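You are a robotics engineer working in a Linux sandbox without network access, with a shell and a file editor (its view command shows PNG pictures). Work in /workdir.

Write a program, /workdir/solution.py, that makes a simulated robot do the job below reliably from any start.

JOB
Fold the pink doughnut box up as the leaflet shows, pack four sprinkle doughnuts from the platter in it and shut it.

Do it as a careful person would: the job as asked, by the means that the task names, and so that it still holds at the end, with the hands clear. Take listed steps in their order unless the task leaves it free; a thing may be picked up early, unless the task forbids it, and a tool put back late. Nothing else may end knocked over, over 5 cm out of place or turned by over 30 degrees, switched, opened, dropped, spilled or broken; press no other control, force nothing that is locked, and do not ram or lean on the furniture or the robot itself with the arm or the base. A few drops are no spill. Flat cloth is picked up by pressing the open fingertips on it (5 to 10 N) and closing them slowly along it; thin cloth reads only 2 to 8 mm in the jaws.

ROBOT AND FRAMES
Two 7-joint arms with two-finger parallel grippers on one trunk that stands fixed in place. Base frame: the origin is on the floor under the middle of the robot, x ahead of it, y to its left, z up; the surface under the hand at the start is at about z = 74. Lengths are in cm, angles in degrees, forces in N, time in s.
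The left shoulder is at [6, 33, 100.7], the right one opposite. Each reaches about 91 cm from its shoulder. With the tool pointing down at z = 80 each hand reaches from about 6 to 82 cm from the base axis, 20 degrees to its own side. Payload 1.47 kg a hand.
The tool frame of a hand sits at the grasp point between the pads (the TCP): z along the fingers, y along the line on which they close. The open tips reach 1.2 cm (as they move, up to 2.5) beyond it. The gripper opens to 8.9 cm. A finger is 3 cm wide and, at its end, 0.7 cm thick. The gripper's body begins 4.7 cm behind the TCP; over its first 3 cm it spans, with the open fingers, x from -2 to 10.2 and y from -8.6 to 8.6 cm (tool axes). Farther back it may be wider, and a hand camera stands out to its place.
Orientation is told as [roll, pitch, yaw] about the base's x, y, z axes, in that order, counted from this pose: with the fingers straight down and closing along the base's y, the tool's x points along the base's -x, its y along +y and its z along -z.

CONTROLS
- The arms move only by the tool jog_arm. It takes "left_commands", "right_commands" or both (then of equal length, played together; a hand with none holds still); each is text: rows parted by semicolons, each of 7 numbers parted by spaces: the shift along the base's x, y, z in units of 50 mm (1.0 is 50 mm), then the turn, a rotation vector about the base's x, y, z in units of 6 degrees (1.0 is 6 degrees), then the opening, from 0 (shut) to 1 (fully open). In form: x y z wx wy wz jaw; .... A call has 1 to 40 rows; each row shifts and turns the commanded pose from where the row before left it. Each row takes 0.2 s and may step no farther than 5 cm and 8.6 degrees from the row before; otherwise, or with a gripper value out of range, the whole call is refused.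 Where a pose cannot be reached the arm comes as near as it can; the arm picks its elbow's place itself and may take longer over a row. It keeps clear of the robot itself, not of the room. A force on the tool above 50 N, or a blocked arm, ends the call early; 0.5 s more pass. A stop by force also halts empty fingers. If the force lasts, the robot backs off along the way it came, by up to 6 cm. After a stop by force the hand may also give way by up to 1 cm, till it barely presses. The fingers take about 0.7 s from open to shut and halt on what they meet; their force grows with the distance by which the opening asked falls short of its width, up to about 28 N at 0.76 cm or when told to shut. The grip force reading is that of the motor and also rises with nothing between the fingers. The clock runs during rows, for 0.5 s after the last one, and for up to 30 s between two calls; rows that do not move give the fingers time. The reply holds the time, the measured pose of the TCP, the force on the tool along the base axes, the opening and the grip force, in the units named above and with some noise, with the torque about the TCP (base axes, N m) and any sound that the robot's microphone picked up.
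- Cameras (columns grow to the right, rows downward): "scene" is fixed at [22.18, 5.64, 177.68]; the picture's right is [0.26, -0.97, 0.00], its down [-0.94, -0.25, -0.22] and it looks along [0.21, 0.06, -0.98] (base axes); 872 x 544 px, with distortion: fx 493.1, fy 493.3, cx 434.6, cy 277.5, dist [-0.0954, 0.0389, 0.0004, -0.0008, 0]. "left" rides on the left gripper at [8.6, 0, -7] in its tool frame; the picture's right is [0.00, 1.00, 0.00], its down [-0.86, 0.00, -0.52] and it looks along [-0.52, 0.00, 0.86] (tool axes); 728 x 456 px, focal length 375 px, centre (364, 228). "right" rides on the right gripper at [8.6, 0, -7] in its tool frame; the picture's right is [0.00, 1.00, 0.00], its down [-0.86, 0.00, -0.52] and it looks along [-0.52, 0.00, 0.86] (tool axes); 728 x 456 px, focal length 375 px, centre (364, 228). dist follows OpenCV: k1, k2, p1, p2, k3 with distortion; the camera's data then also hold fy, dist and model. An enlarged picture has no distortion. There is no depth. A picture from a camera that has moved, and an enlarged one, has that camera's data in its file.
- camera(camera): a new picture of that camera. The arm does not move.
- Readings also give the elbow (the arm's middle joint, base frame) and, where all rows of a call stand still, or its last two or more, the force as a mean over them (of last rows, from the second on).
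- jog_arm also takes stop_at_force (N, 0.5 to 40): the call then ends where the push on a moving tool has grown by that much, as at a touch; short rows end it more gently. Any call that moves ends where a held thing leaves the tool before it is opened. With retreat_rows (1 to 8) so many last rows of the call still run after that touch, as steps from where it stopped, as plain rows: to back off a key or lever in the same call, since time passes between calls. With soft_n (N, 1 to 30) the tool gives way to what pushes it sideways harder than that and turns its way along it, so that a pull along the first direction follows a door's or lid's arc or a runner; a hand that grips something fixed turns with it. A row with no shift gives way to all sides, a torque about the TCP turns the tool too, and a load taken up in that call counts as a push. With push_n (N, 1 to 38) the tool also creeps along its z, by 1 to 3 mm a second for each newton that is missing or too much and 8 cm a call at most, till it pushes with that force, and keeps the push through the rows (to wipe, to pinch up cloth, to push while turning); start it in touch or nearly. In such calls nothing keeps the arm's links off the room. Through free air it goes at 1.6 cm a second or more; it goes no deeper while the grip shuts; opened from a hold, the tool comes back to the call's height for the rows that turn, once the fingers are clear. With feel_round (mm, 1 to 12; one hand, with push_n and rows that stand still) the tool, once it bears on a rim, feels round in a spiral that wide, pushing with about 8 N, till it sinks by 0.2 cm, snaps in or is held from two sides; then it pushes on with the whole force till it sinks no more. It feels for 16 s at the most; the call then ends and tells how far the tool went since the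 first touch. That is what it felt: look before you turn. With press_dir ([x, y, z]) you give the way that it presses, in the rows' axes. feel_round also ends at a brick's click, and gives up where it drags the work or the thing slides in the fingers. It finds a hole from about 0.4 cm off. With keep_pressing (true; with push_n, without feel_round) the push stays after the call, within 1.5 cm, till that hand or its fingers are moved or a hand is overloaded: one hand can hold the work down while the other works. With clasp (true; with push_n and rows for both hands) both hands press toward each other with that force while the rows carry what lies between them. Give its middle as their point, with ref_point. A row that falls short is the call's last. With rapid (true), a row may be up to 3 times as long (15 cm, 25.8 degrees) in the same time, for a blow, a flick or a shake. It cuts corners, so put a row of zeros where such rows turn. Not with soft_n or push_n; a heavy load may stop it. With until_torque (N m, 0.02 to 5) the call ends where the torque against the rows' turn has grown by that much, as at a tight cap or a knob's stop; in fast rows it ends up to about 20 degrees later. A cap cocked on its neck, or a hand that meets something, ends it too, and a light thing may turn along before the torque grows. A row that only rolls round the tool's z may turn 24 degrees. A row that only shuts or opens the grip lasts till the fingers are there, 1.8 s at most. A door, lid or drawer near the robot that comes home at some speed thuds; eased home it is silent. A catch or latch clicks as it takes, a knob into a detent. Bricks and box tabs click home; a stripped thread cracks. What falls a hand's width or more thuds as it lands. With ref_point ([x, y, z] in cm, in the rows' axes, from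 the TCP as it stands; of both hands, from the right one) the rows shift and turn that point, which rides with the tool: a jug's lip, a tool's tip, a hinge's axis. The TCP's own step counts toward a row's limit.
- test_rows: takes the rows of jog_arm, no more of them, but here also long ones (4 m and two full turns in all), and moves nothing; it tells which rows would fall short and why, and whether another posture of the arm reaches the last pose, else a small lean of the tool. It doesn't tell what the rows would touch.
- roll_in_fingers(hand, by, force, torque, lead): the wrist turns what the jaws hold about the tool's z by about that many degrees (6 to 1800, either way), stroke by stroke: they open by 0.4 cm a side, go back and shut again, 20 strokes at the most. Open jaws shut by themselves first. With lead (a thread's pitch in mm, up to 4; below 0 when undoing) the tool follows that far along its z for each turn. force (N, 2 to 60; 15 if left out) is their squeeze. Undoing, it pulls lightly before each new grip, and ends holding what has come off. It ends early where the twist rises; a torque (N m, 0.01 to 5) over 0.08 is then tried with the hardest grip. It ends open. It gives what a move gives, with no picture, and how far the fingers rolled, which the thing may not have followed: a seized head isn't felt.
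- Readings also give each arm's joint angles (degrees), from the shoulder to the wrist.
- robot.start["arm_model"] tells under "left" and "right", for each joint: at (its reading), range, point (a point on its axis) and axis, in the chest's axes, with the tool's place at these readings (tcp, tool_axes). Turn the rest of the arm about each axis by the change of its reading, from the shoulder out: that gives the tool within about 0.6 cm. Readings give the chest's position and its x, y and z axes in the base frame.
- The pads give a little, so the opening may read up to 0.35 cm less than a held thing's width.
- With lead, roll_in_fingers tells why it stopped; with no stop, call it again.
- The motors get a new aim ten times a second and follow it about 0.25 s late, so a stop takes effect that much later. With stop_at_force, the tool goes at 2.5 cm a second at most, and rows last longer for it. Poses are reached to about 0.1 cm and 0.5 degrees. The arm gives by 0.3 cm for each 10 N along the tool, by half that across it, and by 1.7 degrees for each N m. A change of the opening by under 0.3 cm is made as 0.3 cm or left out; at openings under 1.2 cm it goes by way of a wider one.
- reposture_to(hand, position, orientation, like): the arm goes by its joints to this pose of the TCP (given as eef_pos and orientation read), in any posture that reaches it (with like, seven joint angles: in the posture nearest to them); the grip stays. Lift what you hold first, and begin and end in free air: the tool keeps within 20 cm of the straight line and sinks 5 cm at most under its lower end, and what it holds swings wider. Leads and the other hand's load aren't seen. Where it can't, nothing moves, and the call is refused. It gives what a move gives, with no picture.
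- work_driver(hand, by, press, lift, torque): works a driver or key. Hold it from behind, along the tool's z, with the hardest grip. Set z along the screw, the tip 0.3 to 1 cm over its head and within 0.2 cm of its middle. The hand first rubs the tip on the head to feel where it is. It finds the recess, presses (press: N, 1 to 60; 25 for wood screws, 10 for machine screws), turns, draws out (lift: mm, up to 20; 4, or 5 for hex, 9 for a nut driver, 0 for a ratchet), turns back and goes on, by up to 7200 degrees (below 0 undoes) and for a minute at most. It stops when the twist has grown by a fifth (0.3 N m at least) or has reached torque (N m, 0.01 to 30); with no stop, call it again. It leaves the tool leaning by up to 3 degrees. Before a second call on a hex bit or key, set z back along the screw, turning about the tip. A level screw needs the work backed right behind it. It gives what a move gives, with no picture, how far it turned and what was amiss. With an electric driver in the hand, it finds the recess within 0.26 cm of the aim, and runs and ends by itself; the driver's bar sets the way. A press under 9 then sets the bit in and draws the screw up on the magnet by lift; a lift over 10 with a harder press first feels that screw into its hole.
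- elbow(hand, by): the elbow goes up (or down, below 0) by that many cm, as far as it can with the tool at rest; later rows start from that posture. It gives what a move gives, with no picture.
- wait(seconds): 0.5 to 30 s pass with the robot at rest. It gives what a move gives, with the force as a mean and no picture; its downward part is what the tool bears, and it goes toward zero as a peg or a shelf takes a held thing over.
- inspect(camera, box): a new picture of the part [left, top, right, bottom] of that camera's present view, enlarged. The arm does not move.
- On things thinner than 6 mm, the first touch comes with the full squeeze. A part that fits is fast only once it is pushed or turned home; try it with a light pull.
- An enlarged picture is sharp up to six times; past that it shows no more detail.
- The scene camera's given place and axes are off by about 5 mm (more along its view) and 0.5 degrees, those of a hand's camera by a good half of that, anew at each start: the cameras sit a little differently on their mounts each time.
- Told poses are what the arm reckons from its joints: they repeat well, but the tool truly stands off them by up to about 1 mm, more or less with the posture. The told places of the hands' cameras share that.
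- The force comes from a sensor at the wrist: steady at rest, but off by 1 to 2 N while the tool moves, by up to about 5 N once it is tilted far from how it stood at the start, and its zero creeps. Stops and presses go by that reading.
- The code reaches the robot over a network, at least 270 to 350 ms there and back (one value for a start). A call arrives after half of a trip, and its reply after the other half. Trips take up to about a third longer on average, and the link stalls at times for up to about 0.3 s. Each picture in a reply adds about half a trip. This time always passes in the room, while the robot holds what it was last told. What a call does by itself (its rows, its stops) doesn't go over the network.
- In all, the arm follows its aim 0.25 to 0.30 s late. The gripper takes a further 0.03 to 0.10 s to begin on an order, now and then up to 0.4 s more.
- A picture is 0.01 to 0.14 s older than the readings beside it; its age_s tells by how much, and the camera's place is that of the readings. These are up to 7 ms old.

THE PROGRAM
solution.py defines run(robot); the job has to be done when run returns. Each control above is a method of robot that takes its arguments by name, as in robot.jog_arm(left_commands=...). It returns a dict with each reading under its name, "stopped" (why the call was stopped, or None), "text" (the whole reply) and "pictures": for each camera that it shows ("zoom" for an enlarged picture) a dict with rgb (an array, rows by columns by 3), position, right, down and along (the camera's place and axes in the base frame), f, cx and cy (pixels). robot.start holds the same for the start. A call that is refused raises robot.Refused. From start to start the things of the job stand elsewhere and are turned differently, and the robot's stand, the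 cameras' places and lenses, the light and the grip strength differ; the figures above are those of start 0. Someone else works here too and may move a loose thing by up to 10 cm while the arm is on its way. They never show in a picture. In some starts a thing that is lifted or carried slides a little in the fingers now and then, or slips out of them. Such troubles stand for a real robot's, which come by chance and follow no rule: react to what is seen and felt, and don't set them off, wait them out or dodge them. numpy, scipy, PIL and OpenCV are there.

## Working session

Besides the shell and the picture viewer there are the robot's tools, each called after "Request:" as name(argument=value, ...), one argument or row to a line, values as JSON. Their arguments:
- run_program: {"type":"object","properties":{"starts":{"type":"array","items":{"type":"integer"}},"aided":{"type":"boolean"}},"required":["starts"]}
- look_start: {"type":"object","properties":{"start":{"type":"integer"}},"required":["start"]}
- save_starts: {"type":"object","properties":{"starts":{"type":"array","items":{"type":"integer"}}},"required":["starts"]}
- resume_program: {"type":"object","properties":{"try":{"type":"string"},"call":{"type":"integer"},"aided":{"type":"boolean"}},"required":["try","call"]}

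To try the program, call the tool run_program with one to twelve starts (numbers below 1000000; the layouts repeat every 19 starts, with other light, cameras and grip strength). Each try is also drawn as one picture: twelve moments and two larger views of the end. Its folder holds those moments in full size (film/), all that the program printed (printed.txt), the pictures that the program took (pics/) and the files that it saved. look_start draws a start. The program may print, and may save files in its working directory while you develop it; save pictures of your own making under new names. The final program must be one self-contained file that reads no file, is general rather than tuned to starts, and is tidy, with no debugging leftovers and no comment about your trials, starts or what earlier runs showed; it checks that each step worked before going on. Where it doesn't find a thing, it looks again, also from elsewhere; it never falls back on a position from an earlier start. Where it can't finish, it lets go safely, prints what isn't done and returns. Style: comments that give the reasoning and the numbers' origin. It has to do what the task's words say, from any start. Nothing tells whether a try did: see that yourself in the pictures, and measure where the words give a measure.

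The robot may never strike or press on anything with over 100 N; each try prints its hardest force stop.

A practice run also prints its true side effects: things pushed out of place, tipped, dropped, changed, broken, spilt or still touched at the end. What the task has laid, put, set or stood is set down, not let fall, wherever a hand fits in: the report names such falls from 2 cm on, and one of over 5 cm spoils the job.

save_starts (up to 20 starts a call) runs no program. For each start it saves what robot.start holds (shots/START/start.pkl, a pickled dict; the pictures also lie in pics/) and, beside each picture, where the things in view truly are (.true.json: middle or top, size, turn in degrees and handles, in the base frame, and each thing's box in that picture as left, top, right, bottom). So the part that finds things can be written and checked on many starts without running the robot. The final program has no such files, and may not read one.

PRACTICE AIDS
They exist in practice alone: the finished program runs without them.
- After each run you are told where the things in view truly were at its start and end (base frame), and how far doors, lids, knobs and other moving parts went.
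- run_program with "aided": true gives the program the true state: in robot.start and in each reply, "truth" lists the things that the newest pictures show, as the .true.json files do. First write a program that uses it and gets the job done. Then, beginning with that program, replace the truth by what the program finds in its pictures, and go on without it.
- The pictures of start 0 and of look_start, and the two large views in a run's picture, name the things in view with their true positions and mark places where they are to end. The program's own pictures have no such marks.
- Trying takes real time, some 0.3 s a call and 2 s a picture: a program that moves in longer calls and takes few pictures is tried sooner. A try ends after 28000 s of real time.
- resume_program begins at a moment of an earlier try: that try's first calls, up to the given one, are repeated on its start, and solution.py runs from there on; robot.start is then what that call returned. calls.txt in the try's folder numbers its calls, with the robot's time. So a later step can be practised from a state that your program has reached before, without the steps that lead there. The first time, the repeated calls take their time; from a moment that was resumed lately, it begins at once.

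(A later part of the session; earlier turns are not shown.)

Request:
resume_program(
  try="061_start6",
  call=123,
  aided=true,
)

```text
start 6: the program ran to its end; ended at 405 s after 41 calls; force stops 0; side effects: none; picture: runs/065_start6/film.png
truly, at the start (base frame, cm): pink doughnut box middle [49.6, 26.7, 74.1], turned 4.0 degrees; sprinkle doughnut middle [52.7, -5.4, 75.7], turned 84.0 degrees; pink doughnut box inside top [49.6, 26.9, 74.3], turned 4.0 degrees; sprinkle doughnut middle [50.6, -16.2, 75.7], turned 14.0 degrees; sprinkle doughnut middle [46.2, -9.6, 75.7], turned -56.0 degrees; sprinkle doughnut middle [57.0, -11.9, 75.7], turned 154.0 degrees; platter middle [51.6, -10.8, 74.9], turned -56.0 degrees; pink doughnut box left side middle [39.4, 26.1, 74.1], turned to -0.0 degrees (shut 90.0, open 0.0); pink doughnut box left back ear middle [38.7, 36.8, 74.1], turned to 0.0 degrees (shut 90.0, open 0.0); pink doughnut box left front ear middle [40.1, 15.4, 74.1], turned to -0.0 degrees (shut 90.0, open 0.0); pink doughnut box back wall middle [48.9, 37.5, 74.1], turned to -0.0 degrees (shut 90.0, open 0.0); pink doughnut box front wall middle [50.3, 16.0, 74.1], turned to -0.0 degrees (shut 90.0, open 0.0); pink doughnut box wall top middle [50.4, 13.2, 74.1], turned to -0.0 degrees (shut 90.0, open 0.0); pink doughnut box right side middle [59.8, 27.4, 74.1], turned to -0.0 degrees (shut 90.0, open 0.0); pink doughnut box inner wall middle [50.6, 10.3, 74.1], turned to 0.0 degrees (shut 90.0, open 0.0); pink doughnut box right back ear middle [59.1, 38.0, 74.1], turned to 0.0 degrees (shut 90.0, open 0.0)
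truly, at the end (base frame, cm): pink doughnut box middle [49.3, 26.4, 74.2], turned 5.0 degrees; pink doughnut box inside top [49.2, 26.6, 74.3], turned 5.0 degrees; sprinkle doughnut middle [50.6, -16.2, 75.7], turned 14.0 degrees; sprinkle doughnut middle [46.2, -9.6, 75.7], turned -56.0 degrees; pink doughnut box wall top middle [49.9, 18.6, 79.3], turned to 89.2 degrees (shut 90.0, open 0.0); pink doughnut box inner wall middle [49.9, 19.0, 76.7], turned to 90.0 degrees (shut 90.0, open 0.0); pink doughnut box front wall middle [50.0, 18.2, 76.7], turned to 89.4 degrees (shut 90.0, open 0.0); pink doughnut box lid middle [47.4, 47.2, 74.1], turned to 0.1 degrees (shut 90.0, open 0.0); pink doughnut box right side middle [56.9, 27.1, 76.7], turned to 90.0 degrees (shut 90.0, open 0.0); pink doughnut box left side middle [41.6, 25.7, 76.7], turned to 90.0 degrees (shut 90.0, open 0.0); pink doughnut box lid flap middle [46.6, 56.9, 74.2], turned to 0.0 degrees (shut 90.0, open 0.0); pink doughnut box left lid wing middle [38.3, 46.8, 74.2], turned to 0.1 degrees (shut 90.0, open 0.0); pink doughnut box right lid wing middle [56.5, 48.4, 74.2], turned to 0.0 degrees (shut 90.0, open 0.0); pink doughnut box back wall middle [48.3, 37.1, 74.2], turned to -0.1 degrees (shut 90.0, open 0.0); pink doughnut box right back ear middle [53.3, 34.8, 76.7], turned to 87.0 degrees (shut 90.0, open 0.0); pink doughnut box left back ear middle [43.8, 33.9, 76.7], turned to 87.3 degrees (shut 90.0, open 0.0)
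truly, parts that move: pink doughnut box left side turns from 90 (shut) to 0 (open) degrees: -0 at the start, -0 to 161.1 on the way, 90 at the end; pink doughnut box left back ear turns from 90 (shut) to 0 (open) degrees: 0 at the start, -78.7 to 87.5 on the way, 87.3 at the end; pink doughnut box left front ear turns from 90 (shut) to 0 (open) degrees: -0 at the start, -78.7 to 90.1 on the way, 89.6 at the end; pink doughnut box back wall turns from 90 (shut) to 0 (open) degrees: -0 at the start, -0.1 to 3 on the way, -0.1 at the end; pink doughnut box front wall turns from 90 (shut) to 0 (open) degrees: -0 at the start, -0.4 to 90.5 on the way, 89.4 at the end; pink doughnut box wall top turns from 90 (shut) to 0 (open) degrees: -0 at the start, -0 to 97.9 on the way, 89.2 at the end; pink doughnut box right side turns from 90 (shut) to 0 (open) degrees: -0 at the start, -0 to 161.6 on the way, 90 at the end; pink doughnut box inner wall turns from 90 (shut) to 0 (open) degrees: 0 at the start, 0 to 108.8 on the way, 90 at the end
calls 164 real 193 {'NS': 90, 'FS': 90, 'NFE': 90, 'FFE': 90, 'NBE': 87, 'FBE': 87, 'NW': 0, 'FWi': 0, 'TU': 0, 'FW': 89, 'WT': 89, 'IW': 90, 'BW': 0, 'LID': 0}
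```

```bash
cd /workdir; ./lg 064_start28 409 422; grep -E '^(J|!!|==)' runs/065_start6/log.txt | cut -c1-150; ./lg 065_start6 124 132; grep TABLE_R= solution.py | cut -c1-60
```

```text
409 lower l[ 0.2 24.2 3.9] F[ 0 -1 0] (rF[ 1 1 10]) FW89 
410 lower l[ 0.1 24.2 1.9] F[ 0 -1 1] (rF[ 1 0 10]) FW90 
411 stand_lid l[0.2 8 6.3] F[ 0 -1 3] (rF[ 1 1 10]) NBE89 FBE89 FWi90 TU66 BW81 LID60 
412 lower_lid> l[0.2 7.9 6.2] F[-1 0 4] (rF[ 1 0 10]) BW82 
413 lower_lid> r[ -0.1 -13.5  8.6] F[-1 0 0] NW90 FW89 BW81 box(45.9, 16.4, -1.0, 0) 
414 lower_lid> l[0.2 7.4 5.6] F[ 1 -1 3] BW85 LID74 box(45.9, 16.2, -1.0, 0) 
417 tuck_in> l[0.2 7.2 5.6] F[ 1 5 18] NBE90 FBE90 BW90 LID71 box(45.8, 15.9, -2.0, 0) 
418 tuck_in> (lF[ 1 5 18]) r[-0.1 -6.9 6.4] F[-1 -5 1] TU122 FW90 LID73 
419 tuck_in> l[0.2 7.1 5.4] F[-1 7 24] r[0 -8  6.2] F[0 -4 -2] TU96 FW89 LID82 box(45.8, 15.8, -1.0, 0) 
420 tuck_in> (lF[ 0 6 21]) r[ -0.1 -13.4  7.1] F[0 0 0] TU94 BW91 LID85 box(45.8, 15.8, -2.0, 0) 
421 tuck_in> l[0.2 7 5.3] F[ 1 6 23] TU88 LID92 
422 rise l[ 0.3 7.1 23.8] F[ 0 -1 0] r[ -0.2 -13.5 12.9] F[0 0 0] BW88 

J 131 l[ 56  25 -56 135  57  43  50][ 18  23 126] r[ 70  35 -27 112  17  30  29][ 15 -14 122]
== 164 look [49.3 26.4  4.9] err[-0.  -0.  -0.1] FW 89/89 ag0.94
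!! calls 164 real 193 {'NS': 90, 'FS': 90, 'NFE': 90, 'FFE': 90, 'NBE': 87, 'FBE': 87, 'NW': 0, 'FWi': 0, 'TU': 0, 'FW': 89, 'WT': 89, 'IW': 90, 'BW':
124 travel l[ 0.1 22 14.9] F[ 0 0 0] r[ -4.1 -19.9 15.1] F[ 1 0 0] NS90 FS90 NFE87 FFE87 WT1 box(49.1, 26.6, 5.0, 0) 
125 travel l[ 0.1 4.1 12.8] F[ 0 0 0] r[ -4.2 -19.9 13.1] F[ 1 0 0] NBE88 FBE87 
126 keep_elbow_out  left hand out of reach, approached as far as the arm can: row 1
129 lower l[-0.1 2.8 1.4] F[ 0 0 0] r[ -2.7 -20.5  0.9] F[1 0 0]  
130 touch r[ -2.7 -20.5  0.3] F[1 0 0]  ST 5 : touch
131 hold l[0  2.8 0.6] F[0 2 24]  
132 press_edge (lF[0 2 24]) r[ -2.98 -19.74  0.26] F[ 1 -5 2]  

CALL0=0;RESUME=None;TABLE_R=[(979.6, 390, '/workdir/runs/061
```

Request:
resume_program(
  try="061_start22",
  call=314,
  aided=true,
)

```text
start 22: the program ran to its end; ended at 932 s after 63 calls; force stops 0; side effects: none; picture: runs/066_start22/film.png
truly, at the start (base frame, cm): pink doughnut box middle [44.5, 15.9, 74.1], turned 9.0 degrees; sprinkle doughnut middle [40.2, -16.9, 75.7], turned -81.0 degrees; pink doughnut box inside top [44.5, 16.1, 74.3], turned 9.0 degrees; sprinkle doughnut middle [50.7, -20.0, 75.7], turned -11.0 degrees; sprinkle doughnut middle [43.9, -23.6, 75.7], turned 59.0 degrees; sprinkle doughnut middle [47.1, -13.1, 75.7], turned -151.0 degrees; platter middle [45.5, -18.4, 74.9], turned -151.0 degrees; pink doughnut box front wall middle [46.2, 5.3, 74.1], turned to -0.0 degrees (shut 90.0, open 0.0); pink doughnut box wall top middle [46.7, 2.5, 74.1], turned to -0.0 degrees (shut 90.0, open 0.0); pink doughnut box left side middle [34.5, 14.3, 74.1], turned to -0.0 degrees (shut 90.0, open 0.0); pink doughnut box inner wall middle [47.1, -0.3, 74.1],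 turned to 0.0 degrees (shut 90.0, open 0.0); pink doughnut box left front ear middle [36.1, 3.7, 74.1], turned to -0.0 degrees (shut 90.0, open 0.0); pink doughnut box right side middle [54.6, 17.5, 74.1], turned to -0.0 degrees (shut 90.0, open 0.0); pink doughnut box right front ear middle [56.3, 6.9, 74.1], turned to -0.0 degrees (shut 90.0, open 0.0); pink doughnut box back wall middle [42.9, 26.5, 74.1], turned to -0.0 degrees (shut 90.0, open 0.0); pink doughnut box left back ear middle [32.8, 24.9, 74.1], turned to 0.0 degrees (shut 90.0, open 0.0)
truly, at the end (base frame, cm): pink doughnut box middle [44.0, 14.8, 74.1], turned 1.0 degrees; sprinkle doughnut middle [47.1, 18.1, 75.5]; pink doughnut box inside top [44.0, 14.9, 74.3], turned 1.0 degrees; sprinkle doughnut middle [40.4, 18.0, 75.5]; sprinkle doughnut middle [41.5, 12.2, 75.5]; sprinkle doughnut middle [47.1, 12.0, 75.5]; pink doughnut box lid flap middle [43.7, 38.6, 88.5], turned to 66.1 degrees (shut 90.0, open 0.0); pink doughnut box wall top middle [44.0, 6.9, 79.2], turned to 91.0 degrees (shut 90.0, open 0.0); pink doughnut box front wall middle [44.0, 6.6, 76.7], turned to 89.4 degrees (shut 90.0, open 0.0); pink doughnut box inner wall middle [44.0, 7.3, 76.7], turned to 88.2 degrees (shut 90.0, open 0.0); pink doughnut box right side middle [51.6, 14.8, 76.7], turned to 89.9 degrees (shut 90.0, open 0.0); pink doughnut box left side middle [36.3, 14.7, 76.7], turned to 89.8 degrees (shut 90.0, open 0.0); pink doughnut box lid middle [43.8, 33.2, 81.7], turned to 5.0 degrees (shut 90.0, open 0.0); pink doughnut box left lid wing middle [36.7, 32.2, 83.5], turned to 92.3 degrees (shut 90.0, open 0.0); pink doughnut box right lid wing middle [50.9, 32.3, 83.5], turned to 91.9 degrees (shut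 90.0, open 0.0); pink doughnut box right back ear middle [48.7, 22.8, 76.7], turned to 86.8 degrees (shut 90.0, open 0.0)
truly, parts that move: pink doughnut box front wall turns from 90 (shut) to 0 (open) degrees: -0 at the start, -0.5 to 90.5 on the way, 89.4 at the end; pink doughnut box wall top turns from 90 (shut) to 0 (open) degrees: -0 at the start, -0 to 97.4 on the way, 91 at the end; pink doughnut box left side turns from 90 (shut) to 0 (open) degrees: -0 at the start, -0 to 161.1 on the way, 89.8 at the end; pink doughnut box inner wall turns from 90 (shut) to 0 (open) degrees: 0 at the start, 0 to 109.1 on the way, 88.2 at the end; pink doughnut box left front ear turns from 90 (shut) to 0 (open) degrees: -0 at the start, -78.6 to 90.3 on the way, 89.6 at the end; pink doughnut box right side turns from 90 (shut) to 0 (open) degrees: -0 at the start, -0 to 161.6 on the way, 89.9 at the end; pink doughnut box right front ear turns from 90 (shut) to 0 (open) degrees: -0 at the start, -78.9 to 90.3 on the way, 89.6 at the end; pink doughnut box back wall turns from 90 (shut) to 0 (open) degrees: -0 at the start, -0.3 to 33.5 on the way, 33.5 at the end
packing: stopped in row 22 (right hand): the held thing left the tool; the commanded pose is now the measured one; looking again
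calls 377 real 301 {'NS': 90, 'FS': 90, 'NFE': 90, 'FFE': 90, 'NBE': 87, 'FBE': 87, 'NW': 92, 'FWi': 92, 'TU': 66, 'FW': 89, 'WT': 91, 'IW': 88, 'BW': 34, 'LID': 5}
```

```bash
cd /workdir && ./lg 066_start22 314 377
```

```text
315 travel r[-0.1 -8 15.5] F[ 1 0 0] NS90 FS90 NFE90 FFE90 NW92 FWi92 TU66 FW89 WT91 IW88 LID5 box(44.0, 14.8, 0.0, 0) 
316 travel l[ 0 22.5 23.5] F[ 1 0 0] r[-0.1 -6.6 15.5] F[ 0 -1 0]  
319 travel r[ 0.5 -44.2 19.4] F[ 1 -1 1] NBE87 FBE87 BW34 
321 pick> r[ 6.3 -34.6  7.1] F[ 0 -1 1] w5.8  
323 pick> r[ 6.3 -35  7.1] F[ 0 0 1] w5.8  
324 lower r[ 6.3 -35.1  3.5] F[ 0 0 1] w5.8  
325 touch r[ 6.3 -35.1  1.3] F[ 0 -1 1] w5.8  
326 pick> r[ 6.3 -35.1  1.3] F[-1 -2 2] w4.1 g3.7  
327 carry> r[ 4.1 -12.9  7.1] F[ 0 -1 1] w4.0 box(44.0, 14.8, 1.0, 0) ST 22 : the held thing left the tool; the commanded pose is now the me
328 rise r[ 4.1 -12.9 13.1] F[ 0 -1 1] w4.0  
329 travel l[0 22.5 23.5] F[1 0 0] r[ 0.1 -6.5 15.5] F[ 0 -1 0]  
332 travel r[ 2.8 -46  19.5] F[ 1 -1 0]  
334 pick> r[ -0.6 -38.2  7.2] F[ 0 -1 1] w5.8  
336 pick> r[ -0.7 -38.6  7.3] F[ 0 -1 1] w5.8  
337 lower r[ -0.7 -38.5  3.7] F[0 -1 1] w5.8  
338 touch r[ -0.7 -38.5  1.3] F[0 0 1] w5.8  
339 pick> r[ -0.7 -38.6  1.3] F[ 0 0 1] w3.6 g1.5  
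340 carry> r[ 3.3 -3.1 7.2] F[ 0 -1 1] w3.6 g1.7  
343 touch r[ 3.2 -3  0.9] F[0 0 2] w3.6 g1.4  
344 let_go r[ 3.3 -3.1 3.9] F[ 0 -1 1] w5.8  
345 rise r[ 3.4 -3.2 13.3] F[ 1 0 0] w5.8  
346 travel r[ 3.3 -8 13.3] F[ 0 0 1] w5.8  
347 travel l[ 0 22.5 23.5] F[ 1 0 0] r[ 0.1 -6.6 15.5] F[ 0 -1 0]  
350 travel r[ -0.7 -47.7 19.5] F[ 0 -1 0]  
352 travel l[ 2.5 41.7 32.4] F[1 0 0] r[ 2.1 -17.3 32.5] F[ 1 -1 0]  
355 travel l[ 2.3 17.7 32.5] F[1 0 0] r[ 1.7 -45.3 32.5] F[ 0 -1 0]  
358 travel l[ 2.3 22 32.5] F[ 1 0 0]  
359 travel l[ 0 22.5 23.5] F[1 0 0] r[ 0.1 -6.5 15.4] F[ 0 -1 0]  
362 pick> r[ 5.7 -10.8  7.2] F[ 0 0 1] w5.8  
364 pick> r[ 5.9 -11.8  7.1] F[0 0 1] w5.8  
365 lower r[ 5.9 -11.8  3.5] F[0 -1 1] w5.8  
366 touch r[ 5.9 -11.7  0.7] F[0 -1 1] w5.8  
367 pick> r[ 5.9 -11.8  0.7] F[ 0 -1 1] w3.7 g1.2  
368 carry> r[-3 -3  7.1] F[ 0 -1 1] w3.7 g1.5  
371 touch r[-3 -3  0.7] F[ 0 0 2] w3.7 g1.2  
372 let_go r[-3 -3.1 3.8] F[ 0 -1 1] w5.8  
373 rise r[-2.9 -3.1 13.3] F[ 0 -1 1] w5.8  
374 travel r[-2.9 -8 13.2] F[0 0 1] w5.8  
375 travel l[0 22.5 23.5] F[1 0 0] r[ 0.2 -6.6 15.5] F[ 0 -1 0]  
```

```bash
cd /workdir && wc prog/*.py && cat mk2.sh mk3.sh
```

```text
   47   270  1716 prog/a_head.py
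  202  1359 10530 prog/b_arms.py
  124   781  6031 prog/c_model.py
  299  1824 15283 prog/d_vision.py
  121  1102  7669 prog/e_plan.py
  724  4625 39635 prog/f_job.py
 1517  9961 80864 total
#!/bin/bash
# mk2.sh            -> final solution.py
# mk2.sh dev        -> with logging
# mk2.sh RUN CALL step step.. -> resume from a look/survey state
cd /workdir
cat prog/[a-f]_*.py > solution.py
[ -z "$1" ] && exit
if [ "$1" = dev ]; then echo -e "\nCALL0=0;RESUME=None" >> solution.py
else r=$1; c=$2; shift 2; python3 - "$r" "$c" "$@" >> solution.py <<'P'
import sys; r,c,*st=sys.argv[1:]
print("\nCALL0=%d;RESUME='/workdir/runs/%s/s%03d.pkl';STEPS=%r"%(int(c),r,int(c),st))
P
fi
cat dev_tail.py >> solution.py
#!/bin/bash
# mk3.sh RUN:CALL:step+step ...  -> one build for several resumes (picked by the clock)
cd /workdir; cat prog/[a-f]_*.py > solution.py
python3 - "$@" >> solution.py <<'P'
import sys
T=[]
for a in sys.argv[1:]:
    r,c,st=a.split(':',2); t=float([l for l in open(f'runs/{r}/calls.txt') if l.split()[0]==c][0].split()[1])
    T.append((t,int(c),'/workdir/runs/%s/s%03d.pkl'%(r,int(c)),st.split('+')))
print('\nCALL0=0;RESUME=None;TABLE_R=%r'%T)
P
cat dev_tail.py >> solution.py; grep TABLE_R= solution.py
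```

```bash
cd /workdir && cat prog/a_head.py prog/b_arms.py prog/c_model.py
```

```text
"""Fold the pink doughnut box, pack four doughnuts into it and shut it.

The blank lies on the table and is first slid to a place that both arms reach.  One hand then
holds it down while the other bends each flap with its shut fingers, in the leaflet's order.
Card springs back, so flaps are bent far beyond where they are to stay.  Between the steps both
hand cameras look straight down, and a jointed model of the box is fitted to the edges of its pink
faces: that gives the box's place and every flap's angle, and so tells whether a step worked.

Lengths are in cm, angles in degrees, forces in N.  The box's own frame has its origin on the table
under the middle of its floor, v toward the lid, u to the right of v (away from the robot), z up.
"""
from collections import namedtuple
from contextlib import suppress

import cv2
import numpy as np
from scipy.spatial.transform import Rotation

TABLE = 74.0
UP = np.array([0.0, 0.0, 1.0])
HANDS = ("left", "right")


class Snag(Exception):
    """Something did not go as planned; the step is begun again from a fresh look."""


class Slip(Snag):
    """The robot felt something leave its fingers."""


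class Short(Snag):
    """A hand fell short of a row, which ends the call for both hands."""


def rot(axis, degrees):
    axis = np.eye(3)["xyz".index(axis)] if isinstance(axis, str) else np.asarray(axis, float)
    return Rotation.from_rotvec(axis / np.linalg.norm(axis) * degrees, degrees=True).as_matrix()


def cos_sin(degrees):
    return np.cos(np.radians(degrees)), np.sin(np.radians(degrees))


def ramp(value, start, end):
    """0 up to start, 1 from end on, and straight in between."""
    return float(np.clip((value - start) / (end - start), 0, 1))


# ----------------------------------------------------------------------------------- the arms

DOWN = np.diag([-1.0, 1.0, -1.0])      # the tool's axes at orientation [0, 0, 0]
FULL_OPENING = 8.88
TIP = np.array([0, 0, 2.44])           # the end of the shut fingers, in the tool's frame
PAD = 0.62                             # a pad's thickness; it is 3 cm wide
CAMERA = np.array([8.6, 0, -7.0])
CAMERA_TILT = 31                       # the angle between the camera's view and the fingers
# Corners of the shut pads and of the bars behind them, counted from the tip.
FINGERS = np.array([(a * x, b * y, z) for a in (-1, 1) for b in (-1, 1)
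                    for x, y, z in ((1.5, PAD, -0.24), (1.5, PAD, -3.44), (0.8, 1.27, -0.94), (0.8, 1.27, -3.44))])
SHOULDER = {"left": np.array([6, 33, 100.7]), "right": np.array([6, -33, 100.7])}
# Each hand's yaw is counted in one full turn from here, which keeps its last joint off its ends.
YAW_FROM = {"left": -35.0, "right": -305.0}
# How the arm yields to a push, fitted to its readings: N cm per radian in each joint, and on top
# of that cm per N in all directions.
JOINT_STIFFNESS = np.array([9, 12, 10, 8, 5, 8, 3]) * 1e4
TOOL_GIVE = 0.023

# One point of a hand's way.  What is None stays as it is; step is the most cm per 0.2 s row.
Aim = namedtuple("Aim", "position axes opening step", defaults=(None, None, None, None))
PAUSE = [Aim()]


def tool(yaw, lean_u=0, lean_v=0):
    """Fingers down, turned by yaw (0: camera toward the robot), the wrist leaning toward +u, +v."""
    return rot("x", -lean_v) @ rot("y", lean_u) @ rot("z", yaw) @ DOWN


def tip_at(opening):
    """The middle between the fingertips, which swing on links of 5.5 cm as they open."""
    return np.array([0, 0, np.sqrt(5.5 ** 2 - (opening / 2 - 0.893) ** 2) - 2.987])


def lowest_corner(axes):
    """The point of the shut tip that meets a level surface first."""
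    return TIP - np.array([1.35, PAD, 0]) * np.clip(axes[2] / 0.05, -1, 1)


def overreach(hand, tips, axes):
    """By how many cm the wrist would be too far from its shoulder, or too near, for these tips.

    The wrist lies 27 cm behind the tip and 7.6 cm off the tool's axis.  The arm is straight with
    it 65 cm from the shoulder and fully folded at 16; some cm are kept from both."""
    wrist = tips - 27 * axes[:, 2] - SHOULDER[hand]
    along = wrist @ axes[:, 2]
    span = np.hypot(np.sqrt((wrist ** 2).sum(-1) - along ** 2) - 7.6, along)
    return np.maximum(0, np.maximum(span - 62, 21 - span))


def eased(hand, tips, axes, most):
    """The axes, leant toward or away from the shoulder as little as brings all tips within reach."""
    pivot = np.cross(UP, np.mean(tips, 0) - SHOULDER[hand])
    leant = [rot(pivot, lean) @ axes for lean in sorted(range(-most, most + 1, 2), key=abs)]
    return min(leant, key=lambda option: overreach(hand, tips, option).max())


def split_turn(hand, axes):
    """The tool's lean (a level rotation vector) and its yaw; ways are straight in these three."""
    pivot = np.cross(axes[:, 2], UP)
    lean = pivot / (np.linalg.norm(pivot) + 1e-12) * np.degrees(np.arccos(np.clip(-axes[2, 2], -1, 1)))
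    level = Rotation.from_rotvec(-lean, degrees=True).as_matrix() @ axes @ DOWN
    yaw = np.degrees(np.arctan2(level[1, 0], level[0, 0]))
    return np.array([lean[0], lean[1], (yaw - YAW_FROM[hand]) % 360 + YAW_FROM[hand]])


def join_turn(turn):
    return Rotation.from_rotvec([turn[0], turn[1], 0], degrees=True).as_matrix() @ tool(turn[2])


class Arms:
    """Turns ways of absolute poses into the robot's relative rows, and keeps its readings."""

    def __init__(self, robot):
        self.robot, self.reply, self.clicks = robot, robot.start, 0
        self.opening = {hand: robot.start[hand + "_gripper_width"] for hand in HANDS}
        self.aim = {hand: self.pose(hand) for hand in HANDS}

    def pose(self, hand):
        turn = Rotation.from_euler("xyz", self.reply[hand + "_orientation"], degrees=True)
        return np.array(self.reply[hand + "_eef_pos"], float), turn.as_matrix() @ DOWN

    def point(self, hand, on_tool=TIP):
        position, axes = self.pose(hand)
        return position + axes @ on_tool

    def force(self, hand):
        return np.array(self.reply[hand + "_contact_force"], float)

    def give(self, hand, on_tool):
        """How far the aim must lie beyond this point of the tool for each N that it is to exert."""
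        model, start = self.robot.start["arm_model"][hand], self.robot.start
        R, t = np.transpose(start["chest axes"]), np.array(start["chest position"], float)
        point, slopes = self.point(hand, on_tool), []
        for at, now, pivot, axis in zip(model["at"], self.reply[hand + "_joint angles"], model["point"], model["axis"]):
            slopes.append(np.cross(R @ axis, point - (R @ pivot + t)))
            Q = rot(axis, now - at)
            R, t = R @ Q, t + R @ (pivot - Q @ pivot)
        slopes = np.transpose(slopes)
        return slopes / JOINT_STIFFNESS @ slopes.T + TOOL_GIVE * np.eye(3)

    def rows(self, hand, way, step):
        """The way in rows of (position, axes, opening), none turning by more than 8 degrees."""
        (position, axes), opening, rows = self.aim[hand], self.opening[hand], []
        for aim in way:
            goal = position if aim.position is None else np.asarray(aim.position, float)
            first, last = (split_turn(hand, a) for a in (axes, axes if aim.axes is None else aim.axes))
            opening = opening if aim.opening is None else aim.opening
            turn = np.linalg.norm(last - first) + 0.3 * np.linalg.norm((last - first)[:2])
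            count = int(max(np.linalg.norm(goal - position) / (aim.step or step), turn / 8) - 1e-6) + 1
            rows += [(position + (goal - position) * k, join_turn(first + (last - first) * k), opening)
                     for k in np.arange(1, count + 1) / count]
            position, axes = rows[-1][:2]
        return rows

    def move(self, ways, step=3.0, **options):
        """Lead the hands along their ways, together.  Returns whether the call stopped at a touch
        that was asked for; any other stop is a Snag."""
        rows = {hand: self.rows(hand, way, step) for hand, way in ways.items()}
        count = max(map(len, rows.values()))
        for first in range(0, count, 40):
            commands = {}
            for hand, own in rows.items():
                lines = []
                for position, axes, opening in (own + own[-1:] * count)[first:min(first + 40, count)]:
                    turn = Rotation.from_matrix(axes @ self.aim[hand][1].T).as_rotvec(degrees=True)
                    numbers = (*(position - self.aim[hand][0]) / 5, *turn / 6, min(1, opening / FULL_OPENING))
                    lines.append(" ".join("%.5f" % n for n in numbers))
                    self.aim[hand], self.opening[hand] = (position, axes), opening
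                commands[hand + "_commands"] = ";".join(lines)
            try:
                self.reply = self.robot.jog_arm(**commands, **options)
            except self.robot.Refused as refusal:
                self.settle(rows)
                raise Snag(str(refusal)) from None
            text, stopped = self.reply["text"], self.reply["stopped"]
            self.clicks += sum(line.count("click") for line in text.split("\n") if line.startswith("heard"))
            short = [line for line in text.split("\n") if "out of reach" in line]
            if stopped or short:
                self.settle(HANDS if stopped else rows)
            if stopped and "stop_at_force" in options and "changed" in str(stopped):
                return True
            if stopped:
                raise (Slip if "left the tool" in str(stopped) else Snag)(stopped)
            if short:
                raise Short(short[0])
        return False

    def settle(self, hands):
        """After a stop the robot goes on from where the hands are, not from where they were sent."""
        for hand in hands:
            self.aim[hand] = self.pose(hand)

    def travel(self, ways):
        """A quick move high above the table, where a cm or two short does no harm."""
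        try:
            self.move({hand: way + PAUSE * 2 for hand, way in ways.items()}, step=4)
        except Short:
            for hand, way in ways.items():
                with suppress(Short):
                    self.move({hand: way[-1:] + PAUSE * 2}, step=4)

    def touch(self, hand, goal, force):
        """Creep toward the goal till the tool meets something; returns whether it did."""
        return self.move({hand: [goal]}, step=0.2, stop_at_force=force)

    def lower(self, goals):
        """Go down where the way should be clear.  6 N is above what moving adds to the reading."""
        if self.move({hand: [goal] for hand, goal in goals.items()}, step=0.5, stop_at_force=6):
            raise Snag("something is in the way of the fingers")

    def rise(self, heights):
        """Lift the tips straight up to these heights above the table: gently, as they may be pressing,
        and by turns if the hands are in each other's way."""
        def below(hand):
            return TABLE + heights[hand] - self.point(hand)[2]
        for hands in (HANDS, ["right"], ["left"], ["right"]):
            ways = {hand: [Aim(self.pose(hand)[0] + 0.2 * UP, step=0.6), Aim(self.pose(hand)[0] + below(hand) * UP)]
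                    for hand in hands if hand in heights and below(hand) > 1.5}
            if ways:
                with suppress(Snag):
                    self.move(ways)
        if max(map(below, heights)) > 4:
            raise Snag("a hand does not come up")

    def keep_elbow_out(self):
        """A far turn of the left hand swings its elbow in, where the right arm has to reach across."""
        if self.reply["left_elbow"][1] < SHOULDER["left"][1] - 9:
            with suppress(self.robot.Refused):
                self.reply = self.robot.elbow(hand="left", by=15)

    def take_posture(self, hand, aim):
        """Go to the aim with the elbow up and the last joint in the middle of what the job needs."""
        orientation = Rotation.from_matrix(aim.axes @ DOWN).as_euler("xyz", degrees=True)
        try:
            self.reply = self.robot.reposture_to(hand=hand, position=aim.position.tolist(),
                                                 orientation=orientation.tolist(), like=[0, -5, 0, 100, 0, 75, -90])
        except self.robot.Refused as refusal:
            raise Snag(str(refusal)) from None
        self.settle([hand])


# ------------------------------------------------------------------------------------ the box

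# The blank's measures, taken from pictures of it lying flat.  Creases lie at half the thickness.
CARD = 0.31
SIDE_U, SIDE_EDGE = 7.65, 12.77
EAR_V, EAR_END = 7.82, 13.78
WALL_V, WALL = 8.15, 5.11              # the front and back walls' creases, and their height
WALL_TOP, INNER_EDGE = 0.66, 18.95
LID_U, LID_LENGTH = 7.28, 15.3
WING_EDGE, TUCK = 11.52, 4.35
LID_V = WALL_V + WALL
TUCK_V = LID_V + LID_LENGTH
SIDES = {1: "far", -1: "near"}         # by the sign of u


def blank_panels():
    """name: (the panel that it hangs on, its convex outline, which begins with its crease)."""
    def across(v0, u0, v1, u1):
        return [(-u0, v0), (u0, v0), (u1, v1), (-u1, v1)]
    inner = LID_V + WALL_TOP
    panels = {
        "floor": (None, across(-WALL_V, SIDE_U, WALL_V, SIDE_U)),
        "front wall": ("floor", across(-WALL_V, 7.83, -LID_V, 7.83)),
        "wall top": ("front wall", across(-LID_V, 7.83, -inner, 7.83)),
        "inner wall": ("wall top", across(-inner, 7.4, -INNER_EDGE, 7.1)),
        "back wall": ("floor", across(WALL_V, SIDE_U, LID_V, SIDE_U)),
        "lid": ("back wall", across(LID_V, LID_U, TUCK_V, LID_U)),
        "tuck": ("lid", across(TUCK_V, 6.7, TUCK_V + TUCK, 5.55)),
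    }
    side = [(SIDE_U, EAR_V), (SIDE_U, -EAR_V), (SIDE_EDGE, -EAR_V), (SIDE_EDGE, EAR_V)]
    ear = [(7.98, EAR_V), (12.58, EAR_V), (12.58, 11.7), (11.5, EAR_END), (7.98, EAR_END)]
    wing = [(LID_U, 28.0), (LID_U, 13.95), (8.1, 14.1), (9.0, 14.7), (9.9, 15.7), (10.8, 17.1),
            (WING_EDGE, 18.7), (WING_EDGE, 26.3)]
    for su, at in SIDES.items():
        panels[at + " side"] = ("floor", np.multiply(side, (su, 1)))
        panels[at + " back ear"] = (at + " side", np.multiply(ear, (su, 1)))
        panels[at + " front ear"] = (at + " side", np.multiply(ear, (su, -1)))
        panels[at + " wing"] = ("lid", np.multiply(wing, (su, 1)))
    return {name: (parent, np.array(outline, float)) for name, (parent, outline) in panels.items()}


class Panel:
    """One flat piece of the blank as a convex slab, in the coordinates of the flat blank."""

    def __init__(self, name, panels):
        self.parent, outline = panels[name]
        self.corners = np.c_[outline, np.full(len(outline), CARD / 2)]
        steps = np.roll(self.corners, -1, 0) - self.corners
        lengths = np.linalg.norm(steps, axis=1)
        along = steps / lengths[:, None]
        sense = np.sign(np.cross(along[0], along[1])[2])
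        self.axis = sense * along[0]                    # a positive turn about it folds upward
        outward = sense * np.cross(along, UP)
        self.normals = np.vstack([UP, -UP, outward])
        self.offsets = np.r_[CARD, 0, (outward * self.corners).sum(1)]
        # Faces and creases are pink; a cut edge shows the board's white and black flutes.
        creases = [outline[0]] + [o[0] for parent, o in panels.values() if parent == name]
        creased = (np.abs(outward[:, :2] @ np.transpose(creases) - self.offsets[2:, None]) < 0.01).any(1)
        self.pink = np.r_[True, True, creased & (np.arange(len(outline)) == 0 if len(creases) == 1 else True)]
        # Points every 0.5 cm along the rims of both faces, for finding edges in pictures.
        rim = [(corner + t * d + dz * UP, d) for corner, d, length in zip(self.corners, along, lengths)
               for t in np.linspace(0.3, length - 0.3, max(1, int(length / 0.5))) for dz in (-CARD / 2, CARD / 2)]
        self.rim, self.rim_along = np.array(rim).transpose(1, 0, 2)


PANELS = {name: Panel(name, blank_panels()) for name in blank_panels()}
RIM_PANEL = np.concatenate([np.full(len(p.rim), i) for i, p in enumerate(PANELS.values())])


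def family(name):
    """The panel and all that hang on it."""
    return [name] + [kin for child, panel in PANELS.items() if panel.parent == name for kin in family(child)]


class Carton:
    """Where the box is (x, y, yaw) and how far each crease is bent."""

    def __init__(self, place, bends=None):
        self.place = np.array(place, float)
        self.bends = {name: 0.0 for name in PANELS} | dict(bends or {})
        self.origin, self.axes = np.array([*self.place[:2], TABLE]), rot("z", self.place[2])

    def bent(self, bends):
        return Carton(self.place, self.bends | bends)

    def moved(self, place):
        return Carton(place, self.bends)

    def to_base(self, points):
        return self.origin + np.asarray(points, float) @ self.axes.T

    def to_box(self, points):
        return (np.asarray(points, float) - self.origin) @ self.axes

    def frames(self):
        """For each panel (R, t): its point p of the flat blank is now at R p + t."""
        frames = {None: (self.axes, self.origin)}
        for name, panel in PANELS.items():
            R, t = frames[panel.parent]
            Q = rot(panel.axis, self.bends[name])
            frames[name] = (R @ Q, t + R @ (panel.corners[0] - Q @ panel.corners[0]))
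        del frames[None]
        return frames

    def rim(self):
        return np.vstack([PANELS[name].rim @ R.T + t for name, (R, t) in self.frames().items()])

    def rim_along(self):
        return np.vstack([PANELS[name].rim_along @ R.T for name, (R, _) in self.frames().items()])

    def cast(self, eye, rays):
        """How far each ray gets before it meets the box, and whether it meets pink there."""
        depth, pink = np.full(len(rays), np.inf), np.zeros(len(rays), bool)
        for name, (R, t) in self.frames().items():
            panel = PANELS[name]
            slope = rays @ (R @ panel.normals.T) + 1e-12
            reach = (panel.offsets - panel.normals @ (R.T @ (eye - t))) / slope
            entering = np.where(slope < 0, reach, -np.inf)
            enter, leave = entering.max(1), np.where(slope > 0, reach, np.inf).min(1)
            first = (enter < leave) & (enter > 0) & (enter < depth)
            depth[first], pink[first] = enter[first], panel.pink[entering[first].argmax(1)]
        return depth, pink
```

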